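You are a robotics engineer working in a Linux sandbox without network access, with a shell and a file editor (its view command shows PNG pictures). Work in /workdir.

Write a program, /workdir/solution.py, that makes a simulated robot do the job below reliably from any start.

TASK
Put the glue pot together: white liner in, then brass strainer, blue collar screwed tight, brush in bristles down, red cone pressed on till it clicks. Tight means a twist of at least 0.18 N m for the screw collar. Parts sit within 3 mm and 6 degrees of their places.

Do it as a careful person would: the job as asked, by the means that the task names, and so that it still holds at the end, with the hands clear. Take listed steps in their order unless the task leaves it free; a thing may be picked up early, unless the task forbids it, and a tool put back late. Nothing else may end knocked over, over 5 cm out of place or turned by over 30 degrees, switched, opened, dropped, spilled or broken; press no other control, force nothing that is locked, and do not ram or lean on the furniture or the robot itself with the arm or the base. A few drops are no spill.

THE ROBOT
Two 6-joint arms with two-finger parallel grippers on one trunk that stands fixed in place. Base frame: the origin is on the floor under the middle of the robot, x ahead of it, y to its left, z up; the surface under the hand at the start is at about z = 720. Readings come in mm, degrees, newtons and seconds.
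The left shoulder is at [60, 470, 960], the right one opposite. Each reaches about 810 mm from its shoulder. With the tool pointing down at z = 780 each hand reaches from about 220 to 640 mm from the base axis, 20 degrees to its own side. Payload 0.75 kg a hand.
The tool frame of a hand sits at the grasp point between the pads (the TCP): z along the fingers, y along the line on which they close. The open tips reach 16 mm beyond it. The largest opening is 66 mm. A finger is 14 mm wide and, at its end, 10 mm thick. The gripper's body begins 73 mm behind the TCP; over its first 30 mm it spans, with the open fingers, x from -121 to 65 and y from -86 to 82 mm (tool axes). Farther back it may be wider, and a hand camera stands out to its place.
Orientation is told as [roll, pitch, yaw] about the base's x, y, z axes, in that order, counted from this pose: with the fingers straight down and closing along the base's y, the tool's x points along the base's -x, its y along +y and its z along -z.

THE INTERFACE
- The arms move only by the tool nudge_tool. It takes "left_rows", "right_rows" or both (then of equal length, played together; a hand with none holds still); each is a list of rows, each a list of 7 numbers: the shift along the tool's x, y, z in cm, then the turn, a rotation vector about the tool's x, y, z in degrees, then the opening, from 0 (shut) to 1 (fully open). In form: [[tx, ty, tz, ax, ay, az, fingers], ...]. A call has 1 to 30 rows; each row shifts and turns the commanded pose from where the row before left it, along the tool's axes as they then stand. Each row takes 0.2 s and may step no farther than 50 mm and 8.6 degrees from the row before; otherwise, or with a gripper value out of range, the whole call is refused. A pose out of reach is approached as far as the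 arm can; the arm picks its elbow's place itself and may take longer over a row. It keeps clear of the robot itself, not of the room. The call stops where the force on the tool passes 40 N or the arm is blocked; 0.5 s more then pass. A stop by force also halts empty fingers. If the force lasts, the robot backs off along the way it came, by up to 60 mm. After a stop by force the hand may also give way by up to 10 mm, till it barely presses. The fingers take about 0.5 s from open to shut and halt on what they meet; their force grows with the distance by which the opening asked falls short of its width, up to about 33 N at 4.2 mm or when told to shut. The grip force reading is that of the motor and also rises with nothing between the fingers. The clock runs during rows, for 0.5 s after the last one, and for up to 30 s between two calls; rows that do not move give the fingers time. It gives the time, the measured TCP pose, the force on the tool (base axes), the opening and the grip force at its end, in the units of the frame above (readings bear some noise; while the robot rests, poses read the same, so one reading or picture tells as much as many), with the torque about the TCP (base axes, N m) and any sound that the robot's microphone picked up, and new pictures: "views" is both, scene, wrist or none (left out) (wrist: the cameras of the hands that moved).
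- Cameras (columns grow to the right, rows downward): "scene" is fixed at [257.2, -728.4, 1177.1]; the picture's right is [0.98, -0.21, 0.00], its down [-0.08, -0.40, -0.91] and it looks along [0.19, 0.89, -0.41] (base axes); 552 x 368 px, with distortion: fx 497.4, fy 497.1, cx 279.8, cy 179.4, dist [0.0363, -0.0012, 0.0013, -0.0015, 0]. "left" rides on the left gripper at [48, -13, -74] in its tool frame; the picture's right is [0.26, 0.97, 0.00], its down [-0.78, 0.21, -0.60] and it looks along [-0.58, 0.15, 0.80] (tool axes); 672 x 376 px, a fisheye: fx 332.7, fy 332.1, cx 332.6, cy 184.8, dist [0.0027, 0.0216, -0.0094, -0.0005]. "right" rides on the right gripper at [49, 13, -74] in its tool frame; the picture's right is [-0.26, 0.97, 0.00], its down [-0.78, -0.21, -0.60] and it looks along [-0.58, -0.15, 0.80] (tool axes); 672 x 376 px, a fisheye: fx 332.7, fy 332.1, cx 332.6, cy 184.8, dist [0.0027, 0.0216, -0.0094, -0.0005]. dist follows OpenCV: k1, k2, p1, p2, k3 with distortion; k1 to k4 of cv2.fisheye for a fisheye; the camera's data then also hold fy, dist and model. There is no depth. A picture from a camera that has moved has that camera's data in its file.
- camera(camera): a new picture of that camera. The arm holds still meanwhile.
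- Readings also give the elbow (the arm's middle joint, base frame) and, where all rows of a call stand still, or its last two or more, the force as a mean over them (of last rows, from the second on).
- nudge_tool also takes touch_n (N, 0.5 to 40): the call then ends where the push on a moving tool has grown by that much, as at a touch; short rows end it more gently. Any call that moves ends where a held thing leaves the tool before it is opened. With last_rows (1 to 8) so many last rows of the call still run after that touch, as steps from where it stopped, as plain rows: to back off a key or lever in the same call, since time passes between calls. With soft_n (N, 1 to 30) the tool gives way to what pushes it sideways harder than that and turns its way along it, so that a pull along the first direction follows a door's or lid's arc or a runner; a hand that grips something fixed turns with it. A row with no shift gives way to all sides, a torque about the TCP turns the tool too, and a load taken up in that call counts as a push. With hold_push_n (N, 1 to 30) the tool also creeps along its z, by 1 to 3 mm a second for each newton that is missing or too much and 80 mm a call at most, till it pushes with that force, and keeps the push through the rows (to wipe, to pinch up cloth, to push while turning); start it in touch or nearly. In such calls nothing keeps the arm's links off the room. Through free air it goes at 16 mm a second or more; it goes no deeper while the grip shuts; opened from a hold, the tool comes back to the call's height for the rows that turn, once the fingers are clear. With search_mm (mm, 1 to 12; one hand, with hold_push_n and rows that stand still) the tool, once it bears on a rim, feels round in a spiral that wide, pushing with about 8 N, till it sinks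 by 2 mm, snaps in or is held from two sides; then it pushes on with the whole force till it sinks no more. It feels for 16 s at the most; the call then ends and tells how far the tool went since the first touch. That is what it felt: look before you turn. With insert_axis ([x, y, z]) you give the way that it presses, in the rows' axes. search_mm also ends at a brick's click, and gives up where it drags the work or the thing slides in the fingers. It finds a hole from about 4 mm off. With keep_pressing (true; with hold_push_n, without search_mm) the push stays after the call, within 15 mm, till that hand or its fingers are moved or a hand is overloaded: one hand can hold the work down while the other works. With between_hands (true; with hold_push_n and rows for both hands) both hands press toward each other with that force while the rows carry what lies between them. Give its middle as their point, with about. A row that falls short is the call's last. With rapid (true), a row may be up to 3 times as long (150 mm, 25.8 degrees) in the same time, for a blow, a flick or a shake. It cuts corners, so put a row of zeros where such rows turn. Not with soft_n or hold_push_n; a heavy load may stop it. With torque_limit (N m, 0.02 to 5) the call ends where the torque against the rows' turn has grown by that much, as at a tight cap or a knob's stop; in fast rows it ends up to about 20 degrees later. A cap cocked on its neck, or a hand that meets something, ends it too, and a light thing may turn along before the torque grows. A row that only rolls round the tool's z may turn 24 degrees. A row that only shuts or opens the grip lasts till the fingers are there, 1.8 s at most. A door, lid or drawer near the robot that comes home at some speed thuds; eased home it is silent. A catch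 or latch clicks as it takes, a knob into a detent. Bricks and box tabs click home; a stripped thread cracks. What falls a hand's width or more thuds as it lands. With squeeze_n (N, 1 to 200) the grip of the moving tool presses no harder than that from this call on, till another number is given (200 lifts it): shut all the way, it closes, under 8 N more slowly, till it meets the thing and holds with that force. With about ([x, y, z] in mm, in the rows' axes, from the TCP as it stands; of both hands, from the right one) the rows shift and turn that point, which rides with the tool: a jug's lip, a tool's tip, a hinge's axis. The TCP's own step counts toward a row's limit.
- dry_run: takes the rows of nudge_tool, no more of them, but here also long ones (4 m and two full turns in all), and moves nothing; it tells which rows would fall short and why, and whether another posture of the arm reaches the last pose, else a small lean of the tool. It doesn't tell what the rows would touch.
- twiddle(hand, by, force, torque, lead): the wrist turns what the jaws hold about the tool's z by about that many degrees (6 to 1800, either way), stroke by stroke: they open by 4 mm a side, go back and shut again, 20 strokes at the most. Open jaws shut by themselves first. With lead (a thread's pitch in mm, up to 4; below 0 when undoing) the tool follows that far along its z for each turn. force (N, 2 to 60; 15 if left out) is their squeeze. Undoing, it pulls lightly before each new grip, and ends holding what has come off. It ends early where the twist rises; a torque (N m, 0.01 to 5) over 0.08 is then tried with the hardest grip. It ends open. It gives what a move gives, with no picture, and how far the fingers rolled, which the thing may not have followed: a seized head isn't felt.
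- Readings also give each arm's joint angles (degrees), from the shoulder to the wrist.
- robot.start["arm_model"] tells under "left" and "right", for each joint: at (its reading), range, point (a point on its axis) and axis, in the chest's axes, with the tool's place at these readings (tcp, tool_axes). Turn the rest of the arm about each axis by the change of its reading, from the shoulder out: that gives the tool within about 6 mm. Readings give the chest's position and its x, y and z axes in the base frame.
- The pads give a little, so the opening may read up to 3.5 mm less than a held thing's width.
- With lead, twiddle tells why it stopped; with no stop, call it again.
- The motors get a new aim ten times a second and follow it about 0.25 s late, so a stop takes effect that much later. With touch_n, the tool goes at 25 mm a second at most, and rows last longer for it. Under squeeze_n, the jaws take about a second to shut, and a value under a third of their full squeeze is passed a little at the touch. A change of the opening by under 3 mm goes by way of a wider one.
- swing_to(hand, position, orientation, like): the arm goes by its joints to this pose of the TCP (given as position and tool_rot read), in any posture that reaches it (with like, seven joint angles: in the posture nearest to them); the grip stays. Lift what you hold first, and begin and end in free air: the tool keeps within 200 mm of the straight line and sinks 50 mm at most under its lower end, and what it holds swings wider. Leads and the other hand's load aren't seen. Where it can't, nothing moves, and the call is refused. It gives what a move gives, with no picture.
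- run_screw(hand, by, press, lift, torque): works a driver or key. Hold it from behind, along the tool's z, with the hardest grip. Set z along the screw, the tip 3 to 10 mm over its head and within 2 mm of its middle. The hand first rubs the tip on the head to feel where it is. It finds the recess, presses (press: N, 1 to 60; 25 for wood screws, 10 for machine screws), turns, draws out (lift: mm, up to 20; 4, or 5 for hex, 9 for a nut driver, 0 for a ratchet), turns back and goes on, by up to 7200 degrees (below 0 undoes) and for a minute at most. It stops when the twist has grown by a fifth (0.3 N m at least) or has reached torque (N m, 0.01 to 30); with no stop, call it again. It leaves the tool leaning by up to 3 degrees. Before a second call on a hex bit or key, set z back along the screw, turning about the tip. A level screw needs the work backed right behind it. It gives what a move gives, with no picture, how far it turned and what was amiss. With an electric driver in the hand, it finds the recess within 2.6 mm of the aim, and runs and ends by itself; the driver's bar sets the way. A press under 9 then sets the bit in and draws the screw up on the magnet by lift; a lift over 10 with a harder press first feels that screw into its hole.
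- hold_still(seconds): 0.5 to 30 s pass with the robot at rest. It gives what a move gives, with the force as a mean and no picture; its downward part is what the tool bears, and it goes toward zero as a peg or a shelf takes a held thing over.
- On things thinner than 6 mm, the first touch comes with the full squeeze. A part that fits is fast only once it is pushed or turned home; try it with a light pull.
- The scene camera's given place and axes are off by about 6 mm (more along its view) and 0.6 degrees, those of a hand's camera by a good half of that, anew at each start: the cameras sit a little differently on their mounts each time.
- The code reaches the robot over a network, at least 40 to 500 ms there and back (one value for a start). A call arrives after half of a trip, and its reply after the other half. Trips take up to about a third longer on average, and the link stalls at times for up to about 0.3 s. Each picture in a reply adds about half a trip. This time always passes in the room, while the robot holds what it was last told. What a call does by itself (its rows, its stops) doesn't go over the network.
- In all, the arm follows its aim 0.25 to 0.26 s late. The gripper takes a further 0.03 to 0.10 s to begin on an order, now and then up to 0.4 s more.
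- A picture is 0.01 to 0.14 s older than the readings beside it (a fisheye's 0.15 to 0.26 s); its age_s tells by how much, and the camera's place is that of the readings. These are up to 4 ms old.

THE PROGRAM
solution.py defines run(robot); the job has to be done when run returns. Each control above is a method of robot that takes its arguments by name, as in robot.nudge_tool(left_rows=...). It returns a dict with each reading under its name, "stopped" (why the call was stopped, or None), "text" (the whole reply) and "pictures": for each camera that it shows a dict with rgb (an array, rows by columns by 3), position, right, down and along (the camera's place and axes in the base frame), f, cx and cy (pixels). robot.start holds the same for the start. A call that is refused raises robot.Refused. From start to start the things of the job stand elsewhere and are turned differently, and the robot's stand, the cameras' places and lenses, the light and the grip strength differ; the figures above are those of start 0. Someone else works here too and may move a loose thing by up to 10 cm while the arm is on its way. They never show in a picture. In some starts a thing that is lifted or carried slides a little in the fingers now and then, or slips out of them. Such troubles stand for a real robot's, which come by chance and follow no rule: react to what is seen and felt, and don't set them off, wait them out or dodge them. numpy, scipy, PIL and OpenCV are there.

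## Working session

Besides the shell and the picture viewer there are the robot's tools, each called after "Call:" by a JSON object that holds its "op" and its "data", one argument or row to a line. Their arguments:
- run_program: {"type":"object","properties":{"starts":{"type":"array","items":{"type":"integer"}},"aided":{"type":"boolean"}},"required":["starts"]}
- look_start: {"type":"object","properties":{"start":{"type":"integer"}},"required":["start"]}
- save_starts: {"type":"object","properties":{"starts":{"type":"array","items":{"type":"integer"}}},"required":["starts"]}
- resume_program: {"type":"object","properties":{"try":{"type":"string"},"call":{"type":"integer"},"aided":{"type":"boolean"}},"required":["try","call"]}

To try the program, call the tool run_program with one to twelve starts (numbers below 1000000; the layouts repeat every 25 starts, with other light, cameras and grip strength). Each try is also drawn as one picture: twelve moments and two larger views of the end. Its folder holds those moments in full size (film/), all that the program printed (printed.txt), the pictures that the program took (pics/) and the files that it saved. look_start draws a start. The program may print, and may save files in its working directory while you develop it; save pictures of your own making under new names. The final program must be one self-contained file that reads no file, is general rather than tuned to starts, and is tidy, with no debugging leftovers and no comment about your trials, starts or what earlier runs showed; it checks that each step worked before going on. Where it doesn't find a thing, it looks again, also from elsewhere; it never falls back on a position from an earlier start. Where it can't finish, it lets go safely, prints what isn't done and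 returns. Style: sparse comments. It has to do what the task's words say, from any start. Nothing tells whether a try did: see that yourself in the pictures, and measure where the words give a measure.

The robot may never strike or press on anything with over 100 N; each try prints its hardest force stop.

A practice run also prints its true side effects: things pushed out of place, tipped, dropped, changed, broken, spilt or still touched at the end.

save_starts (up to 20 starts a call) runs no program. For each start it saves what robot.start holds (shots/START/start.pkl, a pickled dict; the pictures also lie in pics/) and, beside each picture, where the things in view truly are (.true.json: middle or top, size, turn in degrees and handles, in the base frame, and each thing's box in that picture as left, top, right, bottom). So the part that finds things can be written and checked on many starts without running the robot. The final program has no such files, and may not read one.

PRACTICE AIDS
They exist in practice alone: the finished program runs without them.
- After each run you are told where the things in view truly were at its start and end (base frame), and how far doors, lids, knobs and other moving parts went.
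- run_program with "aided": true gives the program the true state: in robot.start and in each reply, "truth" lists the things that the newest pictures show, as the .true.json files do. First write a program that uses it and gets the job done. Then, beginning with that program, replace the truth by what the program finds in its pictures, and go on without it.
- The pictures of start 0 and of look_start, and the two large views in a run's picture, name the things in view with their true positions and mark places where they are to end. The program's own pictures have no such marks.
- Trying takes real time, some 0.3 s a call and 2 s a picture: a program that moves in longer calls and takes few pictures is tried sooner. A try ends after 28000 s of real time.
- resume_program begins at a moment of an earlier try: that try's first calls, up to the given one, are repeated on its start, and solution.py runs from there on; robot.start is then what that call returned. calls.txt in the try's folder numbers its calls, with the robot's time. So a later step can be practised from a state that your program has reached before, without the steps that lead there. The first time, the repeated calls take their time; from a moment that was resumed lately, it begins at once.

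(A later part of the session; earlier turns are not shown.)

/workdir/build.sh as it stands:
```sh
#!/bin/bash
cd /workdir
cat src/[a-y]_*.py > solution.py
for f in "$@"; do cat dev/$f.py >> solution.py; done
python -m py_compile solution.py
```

```bash
cd /workdir && cat src/e_rig.py src/f_plan.py
```

```text
def leaning(heading, tilt):
    """Tool axes with the fingers down, leant by tilt towards the heading."""
    return rot([0, 0, heading]) @ rot([0, -tilt, 0]) @ DOWN


def eased(count):
    return (1 - np.cos(np.pi * np.arange(1, count + 1) / count)) / 2


class Rig:
    """Moves the hands by their true poses and keeps the world up to date."""
    REACH = 592

    def __init__(self, robot):
        self.robot = robot
        self.arms = {hand: Arm(hand, robot.start) for hand in HANDS}
        self.world = World(self.arms, robot.start)
        self.clicks = 0

    def read(self, reply):
        for hand, arm in self.arms.items():
            position, frame = arm.position, arm.frame
            arm.read(reply)
            self.world.moved(hand, np.linalg.norm(np.r_[arm.position - position, 3 * rotvec(frame.T @ arm.frame)]))
        self.clicks += "click" in reply["text"]

    def pictures(self, *cameras):
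        hands = [hand for hand in HANDS if hand in cameras]
        views = "wrist" if "scene" not in cameras else "both" if hands else "scene"
        reply = self.robot.nudge_tool(views=views, **{hand + "_rows": self.arms[hand].rest(1) for hand in hands or HANDS})
        self.read(reply)
        return [View(camera, reply["pictures"][camera]) for camera in cameras]

    def look(self, *cameras, wanted=(), fallen=False):
        self.world.absorb(self.pictures(*cameras), wanted, fallen)

    def play(self, hand, rows, **options):
        """Plays the rows, and returns why they were cut short, if they were."""
        for first in range(0, len(rows), 30):
            reply = self.robot.nudge_tool(**{hand + "_rows": rows[first:first + 30]}, **options)
            self.read(reply)
            if reply["stopped"] or "out of reach" in reply["text"]:
                self.arms[hand].resume()
                return reply["stopped"] or "out of reach"
        return None

    def follow(self, hand, path):
        arm = self.arms[hand]
        stop = self.play(hand, arm.follow(path) + arm.rest(1))
        if stop:
            raise Trouble(stop)

    def grip(self, hand, opening, **options):
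        arm = self.arms[hand]
        arm.grip = float(np.clip(opening / 66, 0, 1))
        self.play(hand, arm.rest(2), **options)

    def line(self, hand, start, end, pace, q):
        """Joint angles along the straight way between two poses."""
        shift, turn = end[0] - start[0], rotvec(end[1] @ start[1].T)
        path = []
        for share in eased(1 + int(1.5 * np.linalg.norm(np.r_[shift, 5 * turn]) / pace)):
            frame = rot(share * turn) @ start[1]
            q = self.world.joints_for(hand, self.within_reach(hand, start[0] + share * shift, frame), frame, q)
            path.append(q)
        return path

    def within_reach(self, hand, position, frame):
        chain = self.arms[hand].chain
        out = position + frame @ chain.wrist - chain.shoulder
        excess = np.hypot(*out[:2]) - np.sqrt(max((self.REACH + 8) ** 2 - out[2] ** 2, 0))
        return position - max(excess, 0) * unit(out * [1, 1, 0])

    def shift(self, hand, position, frame, pace=8):
        self.follow(hand, self.line(hand, self.world.pose(hand)[:2], (position, frame), pace, self.arms[hand].q))

    def rise(self, hand, height):
        position, frame, _ = self.world.pose(hand)
        self.shift(hand, position + height * UP, frame, 12)

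    def hop(self, hand, position, frame):
        """Comes down on the pose from above, each joint from the same side every time, so that its play is taken up."""
        world, q = self.world, self.arms[hand].q
        end = world.joints_for(hand, position, frame, q)
        descent = end - world.joints_for(hand, self.within_reach(hand, position + 18 * UP, frame), frame, end)
        top = end - np.where(descent < -0.1, -1, 1) * np.maximum(np.abs(descent), 0.45)
        count = 3 + int(np.abs(top - q).max() / 3)
        self.follow(hand, [*(q + eased(count)[:, None] * (top - q)), *(top + eased(4)[:, None] * (end - top))])

    def press(self, hand, force, way, **options):
        """Pushes straight down, for long enough to go this far."""
        arm, down = self.arms[hand], [float(v) for v in -self.world.pose(hand)[1][2]]
        self.play(hand, arm.rest(min(30, 6 + int(way / 3))), hold_push_n=force, insert_axis=down, **options)
        arm.resume()

    def roll(self, hand, turn, pace, **options):
        """Turns the tool about its own axis, and returns why that was cut short, if it was."""
        arm, count = self.arms[hand], int(np.ceil(abs(turn) / pace))
        stop = self.play(hand, [[0, 0, 0, 0, 0, float(turn / count), arm.grip]] * count, **options)
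        arm.resume()
        return stop

    def outline(self, hand):
        """Points on the hand and on what it holds, in the tool frame."""
        points = hand_points(max(self.arms[hand].opening, 66 * self.arms[hand].grip))
        for name in self.world.carried_by(hand):
            node = self.world.nodes[name]
            points = np.vstack([points, SHAPES[name].hull @ node.frame.T + node.base])
        return points

    def obstacles(self, spared=()):
        world = self.world
        return [(SHAPES[name], *world.pose(name)[:2]) for name in world.things()
                if name not in spared and world.carrier(name) not in HANDS]

    @staticmethod
    def clearance(points, obstacles, gap=60.0):
        for shape, base, frame in obstacles:
            near = points[np.abs(points - base).max(1) < 180]
            if len(near):
                gap = min(gap, shape.distance((near - base) @ frame).min())
        return gap

    def headroom(self, points):
        """The gap to the table and to the machine behind the parts, whose control box is on the left."""
        (x, y, z), back = (points - self.world.pose("table")[0]).T, self.world.ground[:, 0].max(initial=450) + 30
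        return min(4 * z.min() + 2, np.maximum(back - x, np.minimum(z - 70, np.maximum(z - 120, 150 - y))).min())

    def travel(self, hand, position, frame):
        """Goes up, across and down to the pose, no higher than it takes to stay clear of everything."""
        world, arm = self.world, self.arms[hand]
        start, points, obstacles = world.pose(hand)[:2], self.outline(hand), self.obstacles()
        origin, axes = world.pose(other(hand))[:2]
        neighbour = cKDTree(self.outline(other(hand)) @ axes.T + origin)

        def gap(q):
            at, axes, _ = arm.chain.forward(q + world.offsets(hand))
            placed = points @ axes.T + at
            return min(self.clearance(placed, obstacles), self.headroom(placed),
                       neighbour.query(placed[::5], distance_upper_bound=100)[0].min() - 15)

        best, margin = None, -np.inf
        for level in min(start[0][2], position[2]) + np.arange(0, 260, 20):
            above, beyond = ((np.r_[p[:2], max(p[2], level)], f) for p, f in (start, (position, frame)))
            rise = self.line(hand, start, above, 25, arm.q) if level > start[0][2] else [arm.q]
            top = world.joints_for(hand, self.within_reach(hand, *beyond), frame)
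            sink = self.line(hand, beyond, (position, frame), 25, top) if level > position[2] else []
            count = 2 + int(np.abs((top - rise[-1]) * [1, 1, 1, 0.6, 0.6, 0.3]).max() / 2.5)
            across = list(rise[-1] + eased(count)[:, None] * (top - rise[-1]))
            least = min(map(gap, across[::2] + [top]))
            if least > margin:
                best, margin = rise + across + sink, least
            if margin > 22:
                break
        if margin < 5:
            raise Trouble(f"there is no free way for the {hand} hand")
        self.follow(hand, best)

    def strain(self, hand, position, frame, rise):
        """How awkward a pose is that has to be left straight upwards; infinite if it is impossible."""
        chain = self.arms[hand].chain
        stretch = max(chain.stretch(position + height * UP, frame) for height in (0, rise))
        if stretch > self.REACH:
            return np.inf
        low, high = (chain.posture(position + height * UP, frame) for height in (0, rise))
        room = min(np.min([q - chain.limits[:, 0], chain.limits[:, 1] - q]) for q in (low, high))
        bend = min(abs(low[4]), abs(high[4]))
        if room < 6 or bend < 14 or low[4] * high[4] < 0 or np.abs(low - high).max() > 50:
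            return np.inf
        return 0.25 * max(stretch - 550, 0) + 0.5 * max(28 - bend, 0) + 0.08 * abs(low[3]) + 0.03 * abs(low[5])


Part = namedtuple("Part", "hold width mouth seat")
# The height at which a part is held, its width there, and its foot's height over the pot's as it enters and sits.
PARTS = {
    "pot": Part(hold=55, width=52, mouth=0, seat=0),
    "liner": Part(hold=63, width=50.8, mouth=77, seat=16.8),
    "strainer": Part(hold=64, width=49.6, mouth=87.2, seat=26.2),
    "collar": Part(hold=18, width=59.2, mouth=95.6, seat=69.5),
    "brush": Part(hold=97, width=15.8, mouth=109.1, seat=30.6),
    "cone": Part(hold=17, width=42, mouth=144.1, seat=99.2),
}
THREAD = 6.0
GRIP = np.array([3.0, 0.0, 6.0])
TILTS = [*range(-150, 0, 15), *range(0, 60, 5), *range(60, 160, 10)]


def grasp(name, tilt):
    """Foot and axis of a part in the frame of a tool that holds it at this angle to its axis."""
    axis = -np.array([np.sin(tilt * RAD), 0, np.cos(tilt * RAD)])
    hold = PARTS[name].hold if abs(tilt) <= 110 else min(PARTS[name].hold, SHAPES[name].height - 24)
    return GRIP - hold * axis, axis


def wide_open(name):
    return min(66, PARTS[name].width + 20)


def holding_pose(held, base, axis, near):
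    """The tool pose closest to near that brings a held part's foot to base and its axis along axis."""
    axes = turn_onto(near @ held[1], axis) @ near
    return base - axes @ held[0], axes


class Planner:
    """Chooses hands, grasps and resting places. A cost is infinite where a thing cannot be done."""

    def __init__(self, rig):
        self.rig, self.world = rig, rig.world

    def handiest(self, name, hand, held, base, axis, rise=60, spared=()):
        """The cost and the tool axes of the best way to hold the part at this pose."""
        lies, side = abs(axis[2]) < 0.7, np.array([0.0, 1.0, 0.0])
        first = axes_along(axis, np.cross(UP, axis) if lies else side) @ axes_along(held[1], side).T
        frames = [rot(roll * axis) @ first for roll in range(0, 360, 180 if lies else 10)]
        options = [(self.rig.strain(hand, base - frame @ held[0], frame, rise) + angle(frame[:, 2], -UP) / 2, frame)
                   for frame in frames if frame[2, 2] < -0.47]
        points, obstacles, best = hand_points(wide_open(name)), self.rig.obstacles([name, *spared]), (np.inf, None)
        for cost, frame in sorted(options, key=lambda option: option[0]):
            if cost >= best[0]:
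                break
            placed = (points - held[0]) @ frame.T + base
            gap = min(self.rig.clearance(placed, obstacles), self.rig.headroom(placed))
            cost += 0.06 * max(28 - gap, 0) ** 2 if gap > 4 else np.inf
            if cost < best[0]:
                best = cost, frame
        return best

    def at_pot(self, name, hand, held):
        part, spared = PARTS[name], ["pot", *self.world.carried_by("pot")]
        return self.handiest(name, hand, held, self.world.pose("pot")[0] + part.seat * UP, UP,
                             part.mouth + 25 - part.seat, spared)

    def costs(self, name, pose=None, spared=()):
        """The cost of each hand and grasp, with the part at this pose or else in the pot."""
        def cost(hand, held):
            return self.handiest(name, hand, held, *pose, spared=spared) if pose else self.at_pot(name, hand, held)
        return np.array([[cost(hand, grasp(name, tilt))[0] + 5 * (tilt < 0) for tilt in TILTS] for hand in HANDS])

    def free_places(self, name, count):
        """Roomy places amid those where things have stood, the ones between the arms first."""
        obstacles, sides, found = self.rig.obstacles([name]), ConvexHull(self.world.ground).equations, []
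        places = [self.world.pose("table")[0] + [x, y, 0] for x in range(260, 640, 15) for y in range(-330, 340, 15)
                  if (sides @ [x, y, 1]).max() < 0]
        room = [self.rig.clearance(place + [[0, 0, 5], [0, 0, 40]], obstacles, 70) - abs(place[1]) / 5 - place[0] / 6
                for place in places]
        for k in np.argsort(room)[::-1]:
            if len(found) < count and all(np.linalg.norm(places[k] - place) > 60 for place in found):
                found.append(places[k])
        return found

    def stopovers(self, name, frames):
        """Poses on the table where the part is clear of everything else."""
        shape, obstacles = SHAPES[name], self.rig.obstacles([name])
        poses = [(shape.resting(place, frame), frame) for place in self.free_places(name, 6) for frame in frames]
        return [(base, frame[:, 2]) for base, frame in poses
                if self.rig.clearance(shape.hull @ frame.T + base, obstacles) > 12]

    def detours(self, name):
        """Batches of stopovers, first standing and then lying, each with its grasps' costs and that of the rest."""
        final = self.costs(name)
        for frames in ([np.eye(3)], [SHAPES[name].lying(heading) for heading in range(0, 360, 30)]):
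            tables = [(pose, self.costs(name, pose)) for pose in self.stopovers(name, frames)]
            yield [(pose, costs, (costs + final).min()) for pose, costs in tables]

    def choose(self, name, costs, spared=()):
        """The hand, the part's pose in it and the tool axes for the cheapest grasp."""
        k, j = np.unravel_index(costs.argmin(), costs.shape)
        held, (base, frame, _) = grasp(name, TILTS[j]), self.world.pose(name)
        return HANDS[k], held, self.handiest(name, HANDS[k], held, base, frame[:, 2], spared=spared)[1]

    def pickup(self, name):
        base, frame, _ = self.world.pose(name)
        here = self.costs(name, (base, frame[:, 2]))
        if here.min() < np.inf:
            direct = here + self.costs(name)
            if direct.min() < np.inf:
                return self.choose(name, direct)
            for batch in self.detours(name):
                totals = [here + costs + rest for _, costs, rest in batch]
                if min(map(np.min, totals), default=np.inf) < np.inf:
                    return self.choose(name, min(totals, key=np.min))
        raise Trouble(f"no hand can bring the {name} to the pot")

    def stopover(self, name, hand, held):
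        for batch in self.detours(name):
            options = [(*self.handiest(name, hand, held, *pose), rest, pose) for pose, _, rest in batch]
            best = min(options, key=lambda option: option[0] + option[2], default=None)
            if best and best[0] + best[2] < np.inf:
                return best[3], best[1]
        raise Trouble(f"there is no place for the {name} on its way")

    def upright_hand(self, pot):
        """The hand that can stand straight over a pot at this place, if any."""
        stretch, hand = min((self.rig.arms[hand].chain.stretch(pot + 128 * UP, DOWN), hand) for hand in HANDS)
        return hand if stretch < self.rig.REACH else None

    def pot_place(self):
        """The nearest place with room to spare for a hand straight over it, to which the pot can be slid."""
        pot, obstacles = self.world.pose("pot")[0], self.rig.obstacles(["pot", *self.world.carried_by("pot")])
        for distance in range(10, 200, 5):
            ways = [rot([0, 0, heading])[:, 0] for heading in range(0, 360, 10)]
            options = [(min(self.rig.clearance(SHAPES["pot"].hull + pot + share * distance * way, obstacles)
                            for share in (0.3, 0.6, 1.1)), k)
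                       for k, way in enumerate(ways) if self.upright_hand(pot + (distance - 6) * way)]
            if options and max(options)[0] > 8:
                return pot + distance * ways[max(options)[1]]
        raise Trouble("there is no room for the pot within reach")
```

```bash
cd /workdir && cat src/g_job.py dev/z_dev.py
```

```text
class Job:
    def __init__(self, robot):
        self.rig = Rig(robot)
        self.world, self.planner = self.rig.world, Planner(self.rig)
        self.start = [View(camera, picture) for camera, picture in robot.start["pictures"].items()]
        self.turned, self.cocked = 0.0, False

    def survey(self):
        rig, world = self.rig, self.world
        world.absorb(sorted(self.start, key=lambda view: view.camera != "scene"))
        for hand in HANDS:
            side = rig.arms[hand].side
            views = [view for view in self.start if view.camera == hand]
            rig.travel(hand, np.array([330, 300 * side, 1050]), leaning(0, -35))
            views += rig.pictures(hand)
            rig.travel(hand, np.array([370, 200 * side, 990]), leaning(-40 * side, 0))
            views += rig.pictures(hand)
            world.absorb(views[-1:], SHAPES)
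            world.see_fingers(hand, views, rig.arms[hand].opening)
            self.stand_by(hand)
            rig.look(hand, wanted=SHAPES)
        world.note_ground()

    def stand_by(self, hand):
        """Takes the hand out of the way, with its camera on the pot."""
        side = self.rig.arms[hand].side
        pot = self.world.pose("pot")[0] if "pot" in self.world.nodes else np.array([450, 0, TABLE])
        position = np.array([360, side * max(370, side * pot[1] + 300), 990])
        towards = pot + 50 * UP - position
        tilt = np.clip(np.arctan2(np.hypot(*towards[:2]) + 60, 60 - towards[2]) / RAD - 38, 0, 25)
        if np.linalg.norm(self.world.pose(hand)[0] - position) > 40:
            self.rig.travel(hand, position, leaning(bearing(towards), tilt))

    def find(self, name):
        """Looks for a thing from one place after another."""
        rig, world = self.rig, self.world
        rig.look(*HANDS, "scene", wanted=[name], fallen=name != "pot")
        for (x, y, heading, tilt), hand in product(LOOKOUTS, HANDS):
            if world.shows(name):
                return
            if not world.carried_by(hand):
                side = rig.arms[hand].side
                self.stand_by(other(hand))
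                rig.travel(hand, np.array([x, y * side, 1000]), leaning(heading * side, tilt))
                rig.look(hand, "scene", wanted=[name], fallen=name != "pot")
        if not world.shows(name):
            raise GiveUp(f"the {name} is nowhere to be seen")

    def expect(self, name, place, *cameras):
        """Makes sure that a thing on the table is still about where it was."""
        rig, world = self.rig, self.world
        rig.look(*cameras, wanted=[name])
        if not world.shows(name):
            rig.look(*HANDS, "scene", wanted=[name])
        if not world.shows(name):
            self.lost = name
            raise Trouble(f"the {name} does not show")
        if np.linalg.norm(world.pose(name)[0] - place) > 15:
            raise Trouble(f"the {name} has moved")

    def check_hold(self, hand):
        for name in self.world.carried_by(hand):
            if self.rig.arms[hand].opening < 0.5 * PARTS[name].width:
                self.world.forget(name)
                raise Trouble(f"the {name} has slipped out")

    def miss(self, hand, pose, point):
        """How far a point of the tool is off its goal, across and in height, and how far the tool leans."""
        (position, frame), (at, axes, _) = pose, self.world.pose(hand)
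        miss = position + frame @ point - at - axes @ point
        return np.hypot(*miss[:2]), abs(miss[2]), np.hypot(*rotvec(frame @ axes.T)[:2])

    def settle(self, hand, goal, point, tolerance, look):
        """Corrects the hand until this point of the tool is over its goal, and about as high."""
        def near(allowed):
            return (np.array(self.miss(hand, goal(), point)) < allowed * np.array([1, 3, 0.8])).all()

        for attempt in range(8):
            self.rig.hop(hand, *goal())
            if near(tolerance + 0.25 * attempt):
                look()
                if near(tolerance + 0.25 * attempt + 0.3):
                    return
        raise Trouble(f"the {hand} hand does not settle")

    def seize(self, name, hand, held, near):
        """Comes down on the thing from above and shuts the fingers on it."""
        rig, world = self.rig, self.world
        base, frame, _ = world.pose(name)

        def goal(height):
            foot, axes, _ = world.pose(name)
            return holding_pose(held, foot + height * UP, axes[:, 2], near)

        def look():
            self.expect(name, base, hand)

        self.stand_by(other(hand))
        top = max((SHAPES[part].hull @ world.pose(part)[1][2]).max() + world.pose(part)[0][2]
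                  for part in [name, *world.carried_by(name)])
        above = top + 6 - (hand_points(0) @ near[2]).min() - goal(0)[0][2]
        above = min(above, top + 18 - goal(0)[0][2] - near[2] @ GRIP)
        rig.arms[hand].grip = wide_open(name) / 66
        position, axes = goal(above + 20)
        rig.travel(hand, rig.within_reach(hand, position - 70 * axes[:, 2] * [1, 1, 0], axes), axes)
        look()
        self.settle(hand, lambda: goal(above), GRIP, 1.5, look)
        rig.shift(hand, *goal(0))
        look()
        if max(self.miss(hand, goal(0), GRIP)[:2]) > 4:
            rig.shift(hand, *goal(0))
        if max(self.miss(hand, goal(0), GRIP)[:2]) > 6:
            raise Trouble(f"the fingers do not get round the {name}")
        rig.grip(hand, 0)
        if not 0.6 * PARTS[name].width < rig.arms[hand].opening < PARTS[name].width + 9:
            rig.grip(hand, wide_open(name))
            raise Trouble(f"the fingers have missed the {name}")

    def pick(self, name):
        rig, world = self.rig, self.world
        hand, held, near = self.planner.pickup(name)
        self.seize(name, hand, held, near)
        world.hand_over(name, hand, [1.5, 0.5, 1.5, 1.5, 2, 1.5])
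        rig.rise(hand, 25)
        rig.look(hand)

    def let_go(self, name, hand):
        self.rig.grip(hand, wide_open(name))

    def put_down(self, name, hand, pose, near):
        rig, world = self.rig, self.world

        def goal(height):
            return holding_pose(self.held(name), pose[0] + height * UP, pose[1], near)

        rig.travel(hand, *goal(30))
        rig.look(hand)
        self.check_hold(hand)
        self.settle(hand, lambda: goal(6), self.held(name)[0], 3, lambda: None)
        rig.press(hand, 2, 8)
        self.check_hold(hand)
        world.set_down(name, *world.pose(name)[:2], 4)
        self.let_go(name, hand)
        rig.rise(hand, 50)
        rig.look(hand, wanted=[name])

    def held(self, name):
        node = self.world.nodes[name]
        return node.base, node.frame[:, 2]

    def seating(self, name):
        """How far the part is above its seat and off the pot's axis, and how far it leans."""
        base, frame, _ = self.world.relative(name, "pot")
        return base[2] - PARTS[name].seat, np.hypot(*base[:2]), angle(frame[:, 2], UP)

    def insert(self, name, hand, near):
        rig, world, part = self.rig, self.world, PARTS[name]
        place = world.pose("pot")[0]

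        def goal(height):
            base, frame, _ = world.pose("pot")
            return holding_pose(self.held(name), base + height * frame[:, 2], frame[:, 2], near)

        def look():
            self.expect("pot", place, hand, other(hand))
            self.check_hold(hand)

        def settle(height, tolerance):
            self.settle(hand, lambda: goal(height), self.held(name)[0], tolerance, look)

        self.stand_by(other(hand))
        rig.travel(hand, *goal(part.mouth + 30))
        look()
        settle(part.mouth + 7, 1.1 if name != "cone" else 2)
        if name in ("brush", "cone"):
            low = part.seat + (6 if name == "brush" else 16)
            rig.shift(hand, *goal(low + 20))
            settle(low, 0.9)
            rig.press(hand, 2 if name == "brush" else 5, 16)
        else:
            rig.press(hand, 4, part.mouth + 7 - part.seat)
            if self.seating(name)[0] > 15:
                rig.press(hand, 6, 0, search_mm=4)
        look()
        height, offset, _ = self.seating(name)
        if height > 18 or offset > 5:
            rig.shift(hand, *goal(part.mouth + 15))
            raise Trouble(f"the {name} does not go in")
        self.let_go(name, hand)
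        loose = {"collar": THREAD, "cone": height}.get(name, 0)
        world.put(name, "pot", (part.seat + loose) * UP, np.eye(3), [0.8, 0.8, 1, 0.7, 0.7, 0.1])
        rig.rise(hand, 30)
        rig.look(other(hand), "scene", wanted=["pot"])

    def deliver(self, name):
        hand = self.world.carrier(name)
        self.check_hold(hand)
        cost, near = self.planner.at_pot(name, hand, self.held(name))
        if cost < np.inf:
            self.insert(name, hand, near)
        else:
            self.put_down(name, hand, *self.planner.stopover(name, hand, self.held(name)))

    def slide_pot(self, place):
        rig, world, spared = self.rig, self.world, self.world.carried_by("pot")
        costs = sum(self.planner.costs("pot", (base, UP), spared) for base in (world.pose("pot")[0], place))
        if costs.min() == np.inf:
            raise Trouble("no hand can slide the pot")
        hand, held, near = self.planner.choose("pot", costs, spared)
        self.seize("pot", hand, held, near)
        (position, axes, _), base = world.pose(hand), world.pose("pot")[0]
        try:
            rig.shift(hand, position + place - base, axes, 4)
        finally:
            world.set_down("pot", base + world.pose(hand)[0] - position, np.eye(3), 4)
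            self.let_go("pot", hand)
        rig.rise(hand, 70)
        self.expect("pot", place, hand, other(hand))

    def hover(self, hand, height, heading, tolerance):
        """Brings the hand straight over the pot, with its fingertips this high above the pot's foot."""
        place = self.world.pose("pot")[0]

        def goal(higher=0):
            return self.world.pose("pot")[0] + (height + higher + 16) * UP, leaning(heading, 0)

        def look():
            self.expect("pot", place, hand, other(hand))

        self.stand_by(other(hand))
        self.rig.travel(hand, self.rig.within_reach(hand, *goal(25)), goal()[1])
        self.settle(hand, goal, FINGER_TIP * UP, tolerance, look)
        return goal

    def stroke(self, hand):
        """Turns the collar by most of a turn while pressing the pot down. Returns the twist that it then bears."""
        rig, world, arm = self.rig, self.world, self.rig.arms[hand]
        top = PARTS["collar"].seat + self.seating("collar")[0] + 29.7
        sense = -1 if self.cocked else 1
        heading = sense * 160 - arm.chain.posture(world.pose("pot")[0] + top * UP, DOWN)[5]
        arm.grip = 1.0
        goal = self.hover(hand, top + 7, heading, 1.0)
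        rig.shift(hand, *goal(-28))
        rig.grip(hand, 0)
        before, twists = arm.q[5], [0.0]
        try:
            if abs(arm.opening - PARTS["collar"].width) > 5:
                raise Trouble("the fingers have missed the collar")
            if self.cocked:
                rig.roll(hand, -min(self.turned + 40, 300), 8, hold_push_n=3)
            else:
                quick = np.clip(850 - self.turned, 0, 300)
                stop = quick and rig.roll(hand, quick, 10, hold_push_n=8, torque_limit=0.2)
                stop = stop or (quick < 300 and rig.roll(hand, 300 - quick, 4, hold_push_n=8, torque_limit=0.2))
                while stop and len(twists) < 16 and twists[-1] < 0.4:
                    rig.roll(hand, 1, 0.5, hold_push_n=8)
                    twists.append(arm.twist)
        finally:
            self.turned = max(0.0, self.turned + before - arm.q[5])
            self.let_go("collar", hand)
        world.loosen("pot", [1.5, 1.5, 0, 0, 0, 0])
        world.nodes["collar"].base[2] -= (before - arm.q[5]) / 180
        world.loosen("collar", [0.2, 0.2, 1, 0.5, 0.5, 0])
        rig.rise(hand, 35)
        rig.look(hand, other(hand), wanted=["pot"])
        return max(twists[-1] - 0.1, np.mean(twists[-3:]))

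    def tighten(self, hand):
        twist = self.stroke(hand)
        height, _, lean = self.seating("collar")
        self.cocked = twist > 0.27 and (height > 2.5 or lean > 4)
        return twist > 0.27 and not self.cocked

    def push_home(self, name, hand, force):
        """Presses on the part's top with the fingertips."""
        rig, world, shape = self.rig, self.world, SHAPES[name]
        top = PARTS[name].seat + self.seating(name)[0] + shape.height
        rig.arms[hand].grip = (10 if name == "cone" else 2 * shape.radius - 12) / 66
        self.hover(hand, top + 7, bearing(world.pose("pot")[0] - rig.arms[hand].chain.shoulder), 1.2)
        rig.press(hand, force, 30)
        world.put(name, "pot", PARTS[name].seat * UP, np.eye(3), [0.8, 0.8, 1.5, 0.7, 0.7, 0.1])
        rig.rise(hand, 35)
        rig.look(hand, other(hand), "scene", wanted=["pot"])

    def advance(self, name):
        """Takes the next step with a part, and tells whether it now sits as it should."""
        world = self.world
        for thing in ("pot", name):
            if thing not in world.nodes or thing == self.lost:
                self.find(thing)
                self.lost = None
        carrier, hand = world.carrier(name), self.planner.upright_hand(world.pose("pot")[0])
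        if carrier in HANDS:
            self.deliver(name)
        elif not hand and (name == "collar" or (name == "cone" and carrier == "pot")):
            self.slide_pot(self.planner.pot_place())
        elif carrier == "table":
            self.pick(name)
        elif name == "collar":
            return self.tighten(hand)
        elif name == "cone" and not self.rig.clicks:
            self.push_home(name, hand, 15)
        else:
            return True
        return False

    def fit(self, name):
        troubles, self.lost, self.rig.clicks = 0, None, 0
        for _ in range(24):
            try:
                if self.advance(name):
                    return
            except Trouble as trouble:
                print(f"With the {name}: {trouble}.")
                troubles += 1
                if troubles > 7:
                    break
        raise GiveUp(f"the {name} does not get into its place")


LOOKOUTS = [(360, 370, -70, 15), (370, 200, -40, 0), (330, 250, 0, -35), (380, 100, 40, 0), (330, 100, -90, -10)]
ORDER = ("liner", "strainer", "collar", "brush", "cone")


def run(robot):
    job = Job(robot)
    job.survey()
    for name in ORDER:
        job.fit(name)
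    for hand in HANDS:
        job.stand_by(hand)
    job.rig.look(*HANDS, "scene")


# ---- development wrapper ----
import pickle, time, traceback, os, sys
cv2.setNumThreads(1)
np.set_printoptions(suppress=True, precision=1, linewidth=220)
_NAMES = {'glue pot': 'pot', 'liner': 'liner', 'strainer': 'strainer', 'pot brush': 'brush', 'screw collar': 'collar', 'cone cap': 'cone', 'brush holder': 'holder'}
_LOG = []
_T = {}
_OUT = open('debug.txt', 'w')
_print = print


def print(*a):
    _print(*a, file=_OUT, flush=True)
    if not str(a[0]).startswith(('#', '  ', 'cam ', 'PLAN', 'STEP')): _print(*a)


class _P(pickle.Pickler):
    def persistent_id(s, o):
        if isinstance(o, type) and globals().get(o.__name__) is o: return o.__name__
        if isinstance(o, _Spy): return 'ROBOT'


def _save(job):
    start, job.start = job.start, None
    _P(open(f'state{len(_LOG) - 1}.pkl', 'wb')).dump(job)
    job.start = start
    print('  STATE', len(_LOG) - 1)


def _load(path, robot):
    class U(pickle.Unpickler):
        def persistent_load(s, k): return robot if k == 'ROBOT' else globals()[k]
    return U(open(path, 'rb')).load()


def _strip(r):
    r = dict(r)
    r['pictures'] = {c: {k: v for k, v in p.items() if k != 'rgb'} for c, p in (r.get('pictures') or {}).items()}
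    return r


class _Spy:
    def __init__(s, robot):
        s.robot, s.start, s.Refused, s.n = robot, robot.start, robot.Refused, 0
        _LOG.append(('start', {}, _strip(robot.start)))

    def __getattr__(s, m):
        def call(**kw):
            r = getattr(s.robot, m)(**kw)
            s.n += 1
            _LOG.append((m, kw, _strip(r)))
            for t in r.get('truth') or []:
                if t['name'] in _NAMES: _T[_NAMES[t['name']]] = (s.n, t)
            extra = [l for l in r['text'].split('\n') if l and not l.startswith(('left_', 'right_', 'chest', 'time')) and 'joints allow' not in l and 'camera' not in l]
            if 'views' not in kw:
                h = kw.get('hand') or ('left' if 'left_rows' in kw else 'right')
                opts = ' '.join(f'{k[:6]}={v}' for k, v in kw.items() if not k.endswith('_rows') and k not in ('hand', 'insert_axis'))
                print(f"#{s.n} t{r['time']} {m[:5]} {h[0]} n{len(kw.get(h + '_rows', []))} {opts or ''} p{np.array(r[h + '_position'])} F{np.array(r[h + '_wrist_force'])} Tz{r[h + '_wrist_torque'][2]} op{r[h + '_opening']}/{r[h + '_finger_force']} {extra or ''}")
            elif extra: print(f'#{s.n}', extra)
            return r
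        return call


def _wrap(cls, name, before=None, after=None):
    f = getattr(cls, name)

    def g(self, *a, **k):
        if before: before(self, *a, **k)
        out = f(self, *a, **k)
        if after: after(self, out, *a, **k)
        return out
    setattr(cls, name, g)


_S = []
_wrap(World, 'accept', before=lambda w, s, slack: _S.append(f"{s.view.camera[0]}:{s.name[:3]}({s.count},{s.match:.2f},{w.surprise(w.measure(s)):.1f})"))


def _after_absorb(w, out, views, wanted=(), fallen=False):
    print('    see', f'#{len(_LOG) - 1}', ' '.join(_S)); _S.clear()
    line = []
    for n in w.things():
        node = w.nodes[n]
        b, f, _ = w.pose(n)
        if node.carrier in HANDS or n == 'pot' or n in wanted and len(wanted) < 3 or n in w.carried_by('pot')[-1:]:
            t = ''
            if n in _T and _T[n][0] == len(_LOG) - 1:
                tt = _T[n][1]; t = f" T{(np.array(tt['centre']) - b - f[:, 2] * SHAPES[n].height / 2)}t{tt['tilt']}y{tt['yaw']:.0f}"
            rel = ''
            if node.carrier in HANDS:
                rel = f" in{node.base}{node.frame[:, 2] / RAD}"
                if 'pot' in w.nodes and np.linalg.norm(b[:2] - w.pose('pot')[0][:2]) < 30: rel += f" pot{b - w.pose('pot')[0]}"
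            if node.carrier == 'pot': rel = f" at{node.base}"
            line.append(f"{n[:3]}{'*' if w.shows(n) else '?'}{b}{f[:2, 2] / RAD}{rel}{t}")
    print('       ', ' | '.join(line))


_wrap(World, 'absorb', after=_after_absorb)
_wrap(World, 'see_fingers', before=lambda w, h, *a: print('cam before', w.nodes[h + ' camera'].base), after=lambda w, o, h, *a: print('cam after', w.nodes[h + ' camera'].base))
_wrap(Planner, 'choose', after=lambda j, out, n, c, *a: print('PLAN', n, out[0], 'tilt', TILTS[c.argmin() % len(TILTS)], 'cost', round(c.min()), 'heading', round(bearing(-out[2][:, 0]))))
_wrap(Job, 'miss', after=lambda j, out, *a: print('    miss', np.array(out)))
_wrap(Job, 'seating', after=lambda j, out, n: print('    seating', n, np.array(out)))
for _m in 'find pick put_down insert slide_pot stroke push_home'.split():
    _wrap(Job, _m, before=lambda j, *a, _m=_m: print('STEP', _m, *[x for x in a if isinstance(x, str)]))
_wrap(Job, 'advance', after=lambda j, *a, **k: _save(j))
_run = run


def run(robot):
    t0 = time.time()
    spy = _Spy(robot)
    try:
        globals().get('_experiment', _run)(spy)
    except Exception:
        print(traceback.format_exc())
    print('real', round(time.time() - t0), 'cpu', round(time.process_time()), 'calls', spy.n)
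    pickle.dump(_LOG, open('log.pkl', 'wb'))
```

```bash
cd /workdir && ./build.sh z_dev && wc -l solution.py && cat dev/p0.py dev/lib.py dev/truth.py
```

```text
1641 solution.py
from lib import *
import time
class R:pass
for s in (map(int,sys.argv[1:]) if sys.argv[1:] else range(25)):
    r=R();r.start=start(s);j=Job(r);T=start_truth(s);P=j.planner;w=j.world
    for n in SHAPES:
        if n in T:w.put(n,'table',[*T[n]['centre'][:2],0],np.eye(3),[1]*6)
    t=time.time();out=[];w.note_ground()
    for n in ORDER:
        pot=w.pose('pot')[0]
        if n=='collar' and not P.upright_hand(pot):
            try:
                pl=P.pot_place();sp=w.carried_by('pot');c=sum(P.costs('pot',(b,UP),sp) for b in (pot,pl))
                out.append(f'SLIDE {np.linalg.norm(pl-pot):.0f} {HANDS[c.argmin()//len(TILTS)][0]}{TILTS[c.argmin()%len(TILTS)]} c{c.min():.0f}');w.set_down('pot',pl,np.eye(3),1)
            except Trouble as e:out.append(str(e))
        try:
            h,held,near=P.pickup(n);c=P.at_pot(n,h,held)[0]
            out.append(f'{n[:3]} {h[0]}{np.arctan2(-held[1][0],-held[1][2])/RAD:.0f}'+(' RELAY '+str(P.stopover(n,h,held)[0]) if c==np.inf else f' c{c:.0f}'))
        except Trouble as e:out.append(n+' NONE')
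        w.put(n,'pot',PARTS[n].seat*UP,np.eye(3),[1]*6)
    print(s,' | '.join(out),round(time.time()-t,1),flush=True)
import sys,glob,pickle,types
src=''.join(open(f).read() for f in sorted(glob.glob('/workdir/src/[a-y]_*.py')))
exec(compile(src,'core','exec'))
from truth import *
np.set_printoptions(suppress=True,precision=2,linewidth=200)
def paint(im,v,pts,col=(255,0,255),s=2):
    for p in v.pixels(pts):cv2.circle(im,(int((p[0]+.5)*s*16-8),int((p[1]+.5)*s*16-8)),12,col,-1,cv2.LINE_AA,4)
def big(v,s=2):return cv2.resize(np.clip(255*(v.image/255)**.75,0,255).astype(np.uint8)[:,:,::-1],None,fx=s,fy=s,interpolation=cv2.INTER_CUBIC)
import json,pickle,numpy as np
NAMES={'glue pot':'pot','liner':'liner','strainer':'strainer','pot brush':'brush','screw collar':'collar','cone cap':'cone','brush holder':'holder'}
def start_truth(s):
    T={}
    for cam in ['scene','left','right']:
        for t in json.load(open(f'/workdir/shots/{s}/pics/000_{cam}.true.json'))['things']:
            T[NAMES.get(t['name'],t['name'])]=t
    return T
def start(s): return pickle.load(open(f'/workdir/shots/{s}/start.pkl','rb'))
```

Call:
{"op": "run_program", "data": {
  "starts": [0,2,3],
  "aided": true
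}}

```text
start 0: the program ran to its end; ended at 159 s after 53 calls; force stops 0; side effects: none; picture: runs/017_start0/film.png
truly, at the start (base frame, mm): glue pot middle [457.0, -91.0, 759.0], turned -86.0 degrees; liner middle [526.0, 185.0, 755.0], turned -6.0 degrees; strainer middle [539.0, 60.0, 755.0], turned -27.0 degrees; pot brush middle [414.0, 47.0, 777.0], turned 87.0 degrees; screw collar middle [444.0, -239.0, 740.0], turned 71.0 degrees; cone cap middle [533.0, -221.0, 748.0], turned 46.0 degrees; brush holder middle [592.0, -60.0, 749.0], turned -90.0 degrees; gluer switch middle [682.0, 205.0, 831.0], turned to -45.0 degrees (shut -45.0, open 45.0); belt switch middle [682.0, 262.0, 831.0], turned to -45.0 degrees (shut -45.0, open 45.0); belt speed dial middle [682.0, 319.0, 831.0], turned to -45.0 degrees (shut -45.0, open 45.0)
truly, at the end (base frame, mm): glue pot middle [457.0, -91.0, 759.0], turned -86.0 degrees; liner middle [457.0, -91.0, 772.0], turned -96.0 degrees; strainer middle [667.0, 102.0, 742.0], turned 54.0 degrees; pot brush middle [414.0, 47.0, 777.0], turned 87.0 degrees; screw collar middle [444.0, -239.0, 740.0], turned 71.0 degrees; cone cap middle [533.0, -221.0, 748.0], turned 46.0 degrees; brush holder middle [592.0, -60.0, 749.0], turned -90.0 degrees; gluer switch middle [682.0, 205.0, 831.0], turned to -45.0 degrees (shut -45.0, open 45.0); belt switch middle [682.0, 262.0, 831.0], turned to -45.0 degrees (shut -45.0, open 45.0); belt speed dial middle [682.0, 319.0, 831.0], turned to -45.0 degrees (shut -45.0, open 45.0)
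truly, parts that move: gluer switch turns from -45 (shut) to 45 (open) degrees: -45 at the start, -45 to -45 on the way, -45 at the end; belt switch turns from -45 (shut) to 45 (open) degrees: -45 at the start, -45 to -45 on the way, -45 at the end; belt speed dial turns from -45 (shut) to 45 (open) degrees: -45 at the start, -45 to -45 on the way, -45 at the end; heater switch turns from -45 (shut) to 45 (open) degrees: -45 at the start, -45 to -45 on the way, -45 at the end; temperature dial turns from -45 (shut) to 45 (open) degrees: 0 at the start, 0 to 0 on the way, 0 at the end
With the liner: the liner does not go in.
With the strainer: stopped in row 12 (left hand): the held thing left the tool; the commanded pose is now the measured one.
With the strainer: the strainer has slipped out.
With the strainer: no hand can bring the strainer to the pot.
With the strainer: no hand can bring the strainer to the pot.
With the strainer: no hand can bring the strainer to the pot.
With the strainer: no hand can bring the strainer to the pot.
With the strainer: no hand can bring the strainer to the pot.
With the strainer: no hand can bring the strainer to the pot.
Traceback (most recent call last):
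  File "solution.py", line 1637, in run
    globals().get('_experiment', _run)(spy)
    ~~~~~~~~~~~~~~~~~~~~~~~~~~~~~~~~~~^^^^^
  File "solution.py", line 1519, in run
    job.fit(name)
    ~~~~~~~^^^^^^
  File "solution.py", line 1508, in fit
    raise GiveUp(f"the {name} does not get into its place")
<run_path>.GiveUp: the strainer does not get into its place

real 237 cpu 50 calls 53

start 2: the program ran to its end; ended at 928 s after 329 calls; force stops 0; side effects: none; picture: runs/017_start2/film.png
truly, at the start (base frame, mm): glue pot middle [405.0, 96.0, 759.0], turned -83.0 degrees; liner middle [423.0, 252.0, 755.0], turned -162.0 degrees; strainer middle [554.0, 238.0, 755.0], turned 107.0 degrees; pot brush middle [557.0, -102.0, 777.0], turned 17.0 degrees; screw collar middle [464.0, -112.0, 740.0], turned 29.0 degrees; cone cap middle [456.0, -12.0, 748.0], turned 99.0 degrees; brush holder middle [542.0, 90.0, 749.0], turned -90.0 degrees; gluer switch middle [632.0, 355.0, 831.0], turned to -45.0 degrees (shut -45.0, open 45.0); belt switch middle [632.0, 412.0, 831.0], turned to -45.0 degrees (shut -45.0, open 45.0); belt speed dial middle [632.0, 469.0, 831.0], turned to -45.0 degrees (shut -45.0, open 45.0)
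truly, at the end (base frame, mm): glue pot middle [406.0, 94.0, 759.0], turned -84.0 degrees; screw collar middle [406.0, 94.0, 810.0], turned 11.0 degrees; cone cap middle [406.0, 94.0, 849.0], turned 110.0 degrees; brush holder middle [542.0, 90.0, 749.0], turned -90.0 degrees; gluer switch middle [632.0, 355.0, 831.0], turned to -45.0 degrees (shut -45.0, open 45.0); belt switch middle [632.0, 412.0, 831.0], turned to -45.0 degrees (shut -45.0, open 45.0); belt speed dial middle [632.0, 469.0, 831.0], turned to -45.0 degrees (shut -45.0, open 45.0)
truly, parts that move: gluer switch turns from -45 (shut) to 45 (open) degrees: -45 at the start, -45 to -45 on the way, -45 at the end; belt switch turns from -45 (shut) to 45 (open) degrees: -45 at the start, -45 to -45 on the way, -45 at the end; belt speed dial turns from -45 (shut) to 45 (open) degrees: -45 at the start, -45 to -45 on the way, -45 at the end; heater switch turns from -45 (shut) to 45 (open) degrees: -45 at the start, -45 to -45 on the way, -45 at the end; temperature dial turns from -45 (shut) to 45 (open) degrees: 0 at the start, 0 to 0 on the way, 0 at the end
Traceback (most recent call last):
  File "solution.py", line 1637, in run
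    globals().get('_experiment', _run)(spy)
    ~~~~~~~~~~~~~~~~~~~~~~~~~~~~~~~~~~^^^^^
  File "solution.py", line 1519, in run
    job.fit(name)
    ~~~~~~~^^^^^^
  File "solution.py", line 1508, in fit
    raise GiveUp(f"the {name} does not get into its place")
<run_path>.GiveUp: the cone does not get into its place

real 1707 cpu 141 calls 329

start 3: the program ran to its end; ended at 53 s after 14 calls; force stops 0; side effects: none; picture: runs/017_start3/film.png
truly, at the start (base frame, mm): glue pot middle [439.0, 89.0, 759.0], turned -92.0 degrees; liner middle [553.0, 174.0, 755.0], turned 32.0 degrees; strainer middle [445.0, 262.0, 755.0], turned 71.0 degrees; pot brush middle [545.0, -3.0, 777.0], turned 176.0 degrees; screw collar middle [407.0, -29.0, 740.0], turned -132.0 degrees; cone cap middle [506.0, -96.0, 748.0], turned -58.0 degrees; brush holder middle [592.0, 90.0, 749.0], turned -90.0 degrees; gluer switch middle [682.0, 355.0, 831.0], turned to -45.0 degrees (shut -45.0, open 45.0); belt switch middle [682.0, 412.0, 831.0], turned to -45.0 degrees (shut -45.0, open 45.0)
truly, at the end (base frame, mm): glue pot middle [439.0, 89.0, 759.0], turned -92.0 degrees; liner middle [638.0, 172.0, 755.0], turned 31.0 degrees; strainer middle [445.0, 262.0, 755.0], turned 71.0 degrees; pot brush middle [545.0, -3.0, 777.0], turned 176.0 degrees; screw collar middle [407.0, -29.0, 740.0], turned -132.0 degrees; cone cap middle [506.0, -96.0, 748.0], turned -58.0 degrees; brush holder middle [592.0, 90.0, 749.0], turned -90.0 degrees; gluer switch middle [682.0, 355.0, 831.0], turned to -45.0 degrees (shut -45.0, open 45.0); belt switch middle [682.0, 412.0, 831.0], turned to -45.0 degrees (shut -45.0, open 45.0)
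truly, parts that move: gluer switch turns from -45 (shut) to 45 (open) degrees: -45 at the start, -45 to -45 on the way, -45 at the end; belt switch turns from -45 (shut) to 45 (open) degrees: -45 at the start, -45 to -45 on the way, -45 at the end; belt speed dial turns from -45 (shut) to 45 (open) degrees: -45 at the start, -45 to -45 on the way, -45 at the end; heater switch turns from -45 (shut) to 45 (open) degrees: -45 at the start, -45 to -45 on the way, -45 at the end; temperature dial turns from -45 (shut) to 45 (open) degrees: 0 at the start, 0 to 0 on the way, 0 at the end
With the liner: the liner has moved.
With the liner: no hand can bring the liner to the pot.
With the liner: no hand can bring the liner to the pot.
With the liner: no hand can bring the liner to the pot.
With the liner: no hand can bring the liner to the pot.
With the liner: no hand can bring the liner to the pot.
With the liner: no hand can bring the liner to the pot.
With the liner: no hand can bring the liner to the pot.
Traceback (most recent call last):
  File "solution.py", line 1637, in run
    globals().get('_experiment', _run)(spy)
    ~~~~~~~~~~~~~~~~~~~~~~~~~~~~~~~~~~^^^^^
  File "solution.py", line 1519, in run
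    job.fit(name)
    ~~~~~~~^^^^^^
  File "solution.py", line 1508, in fit
    raise GiveUp(f"the {name} does not get into its place")
<run_path>.GiveUp: the liner does not get into its place

real 86 cpu 27 calls 14
```

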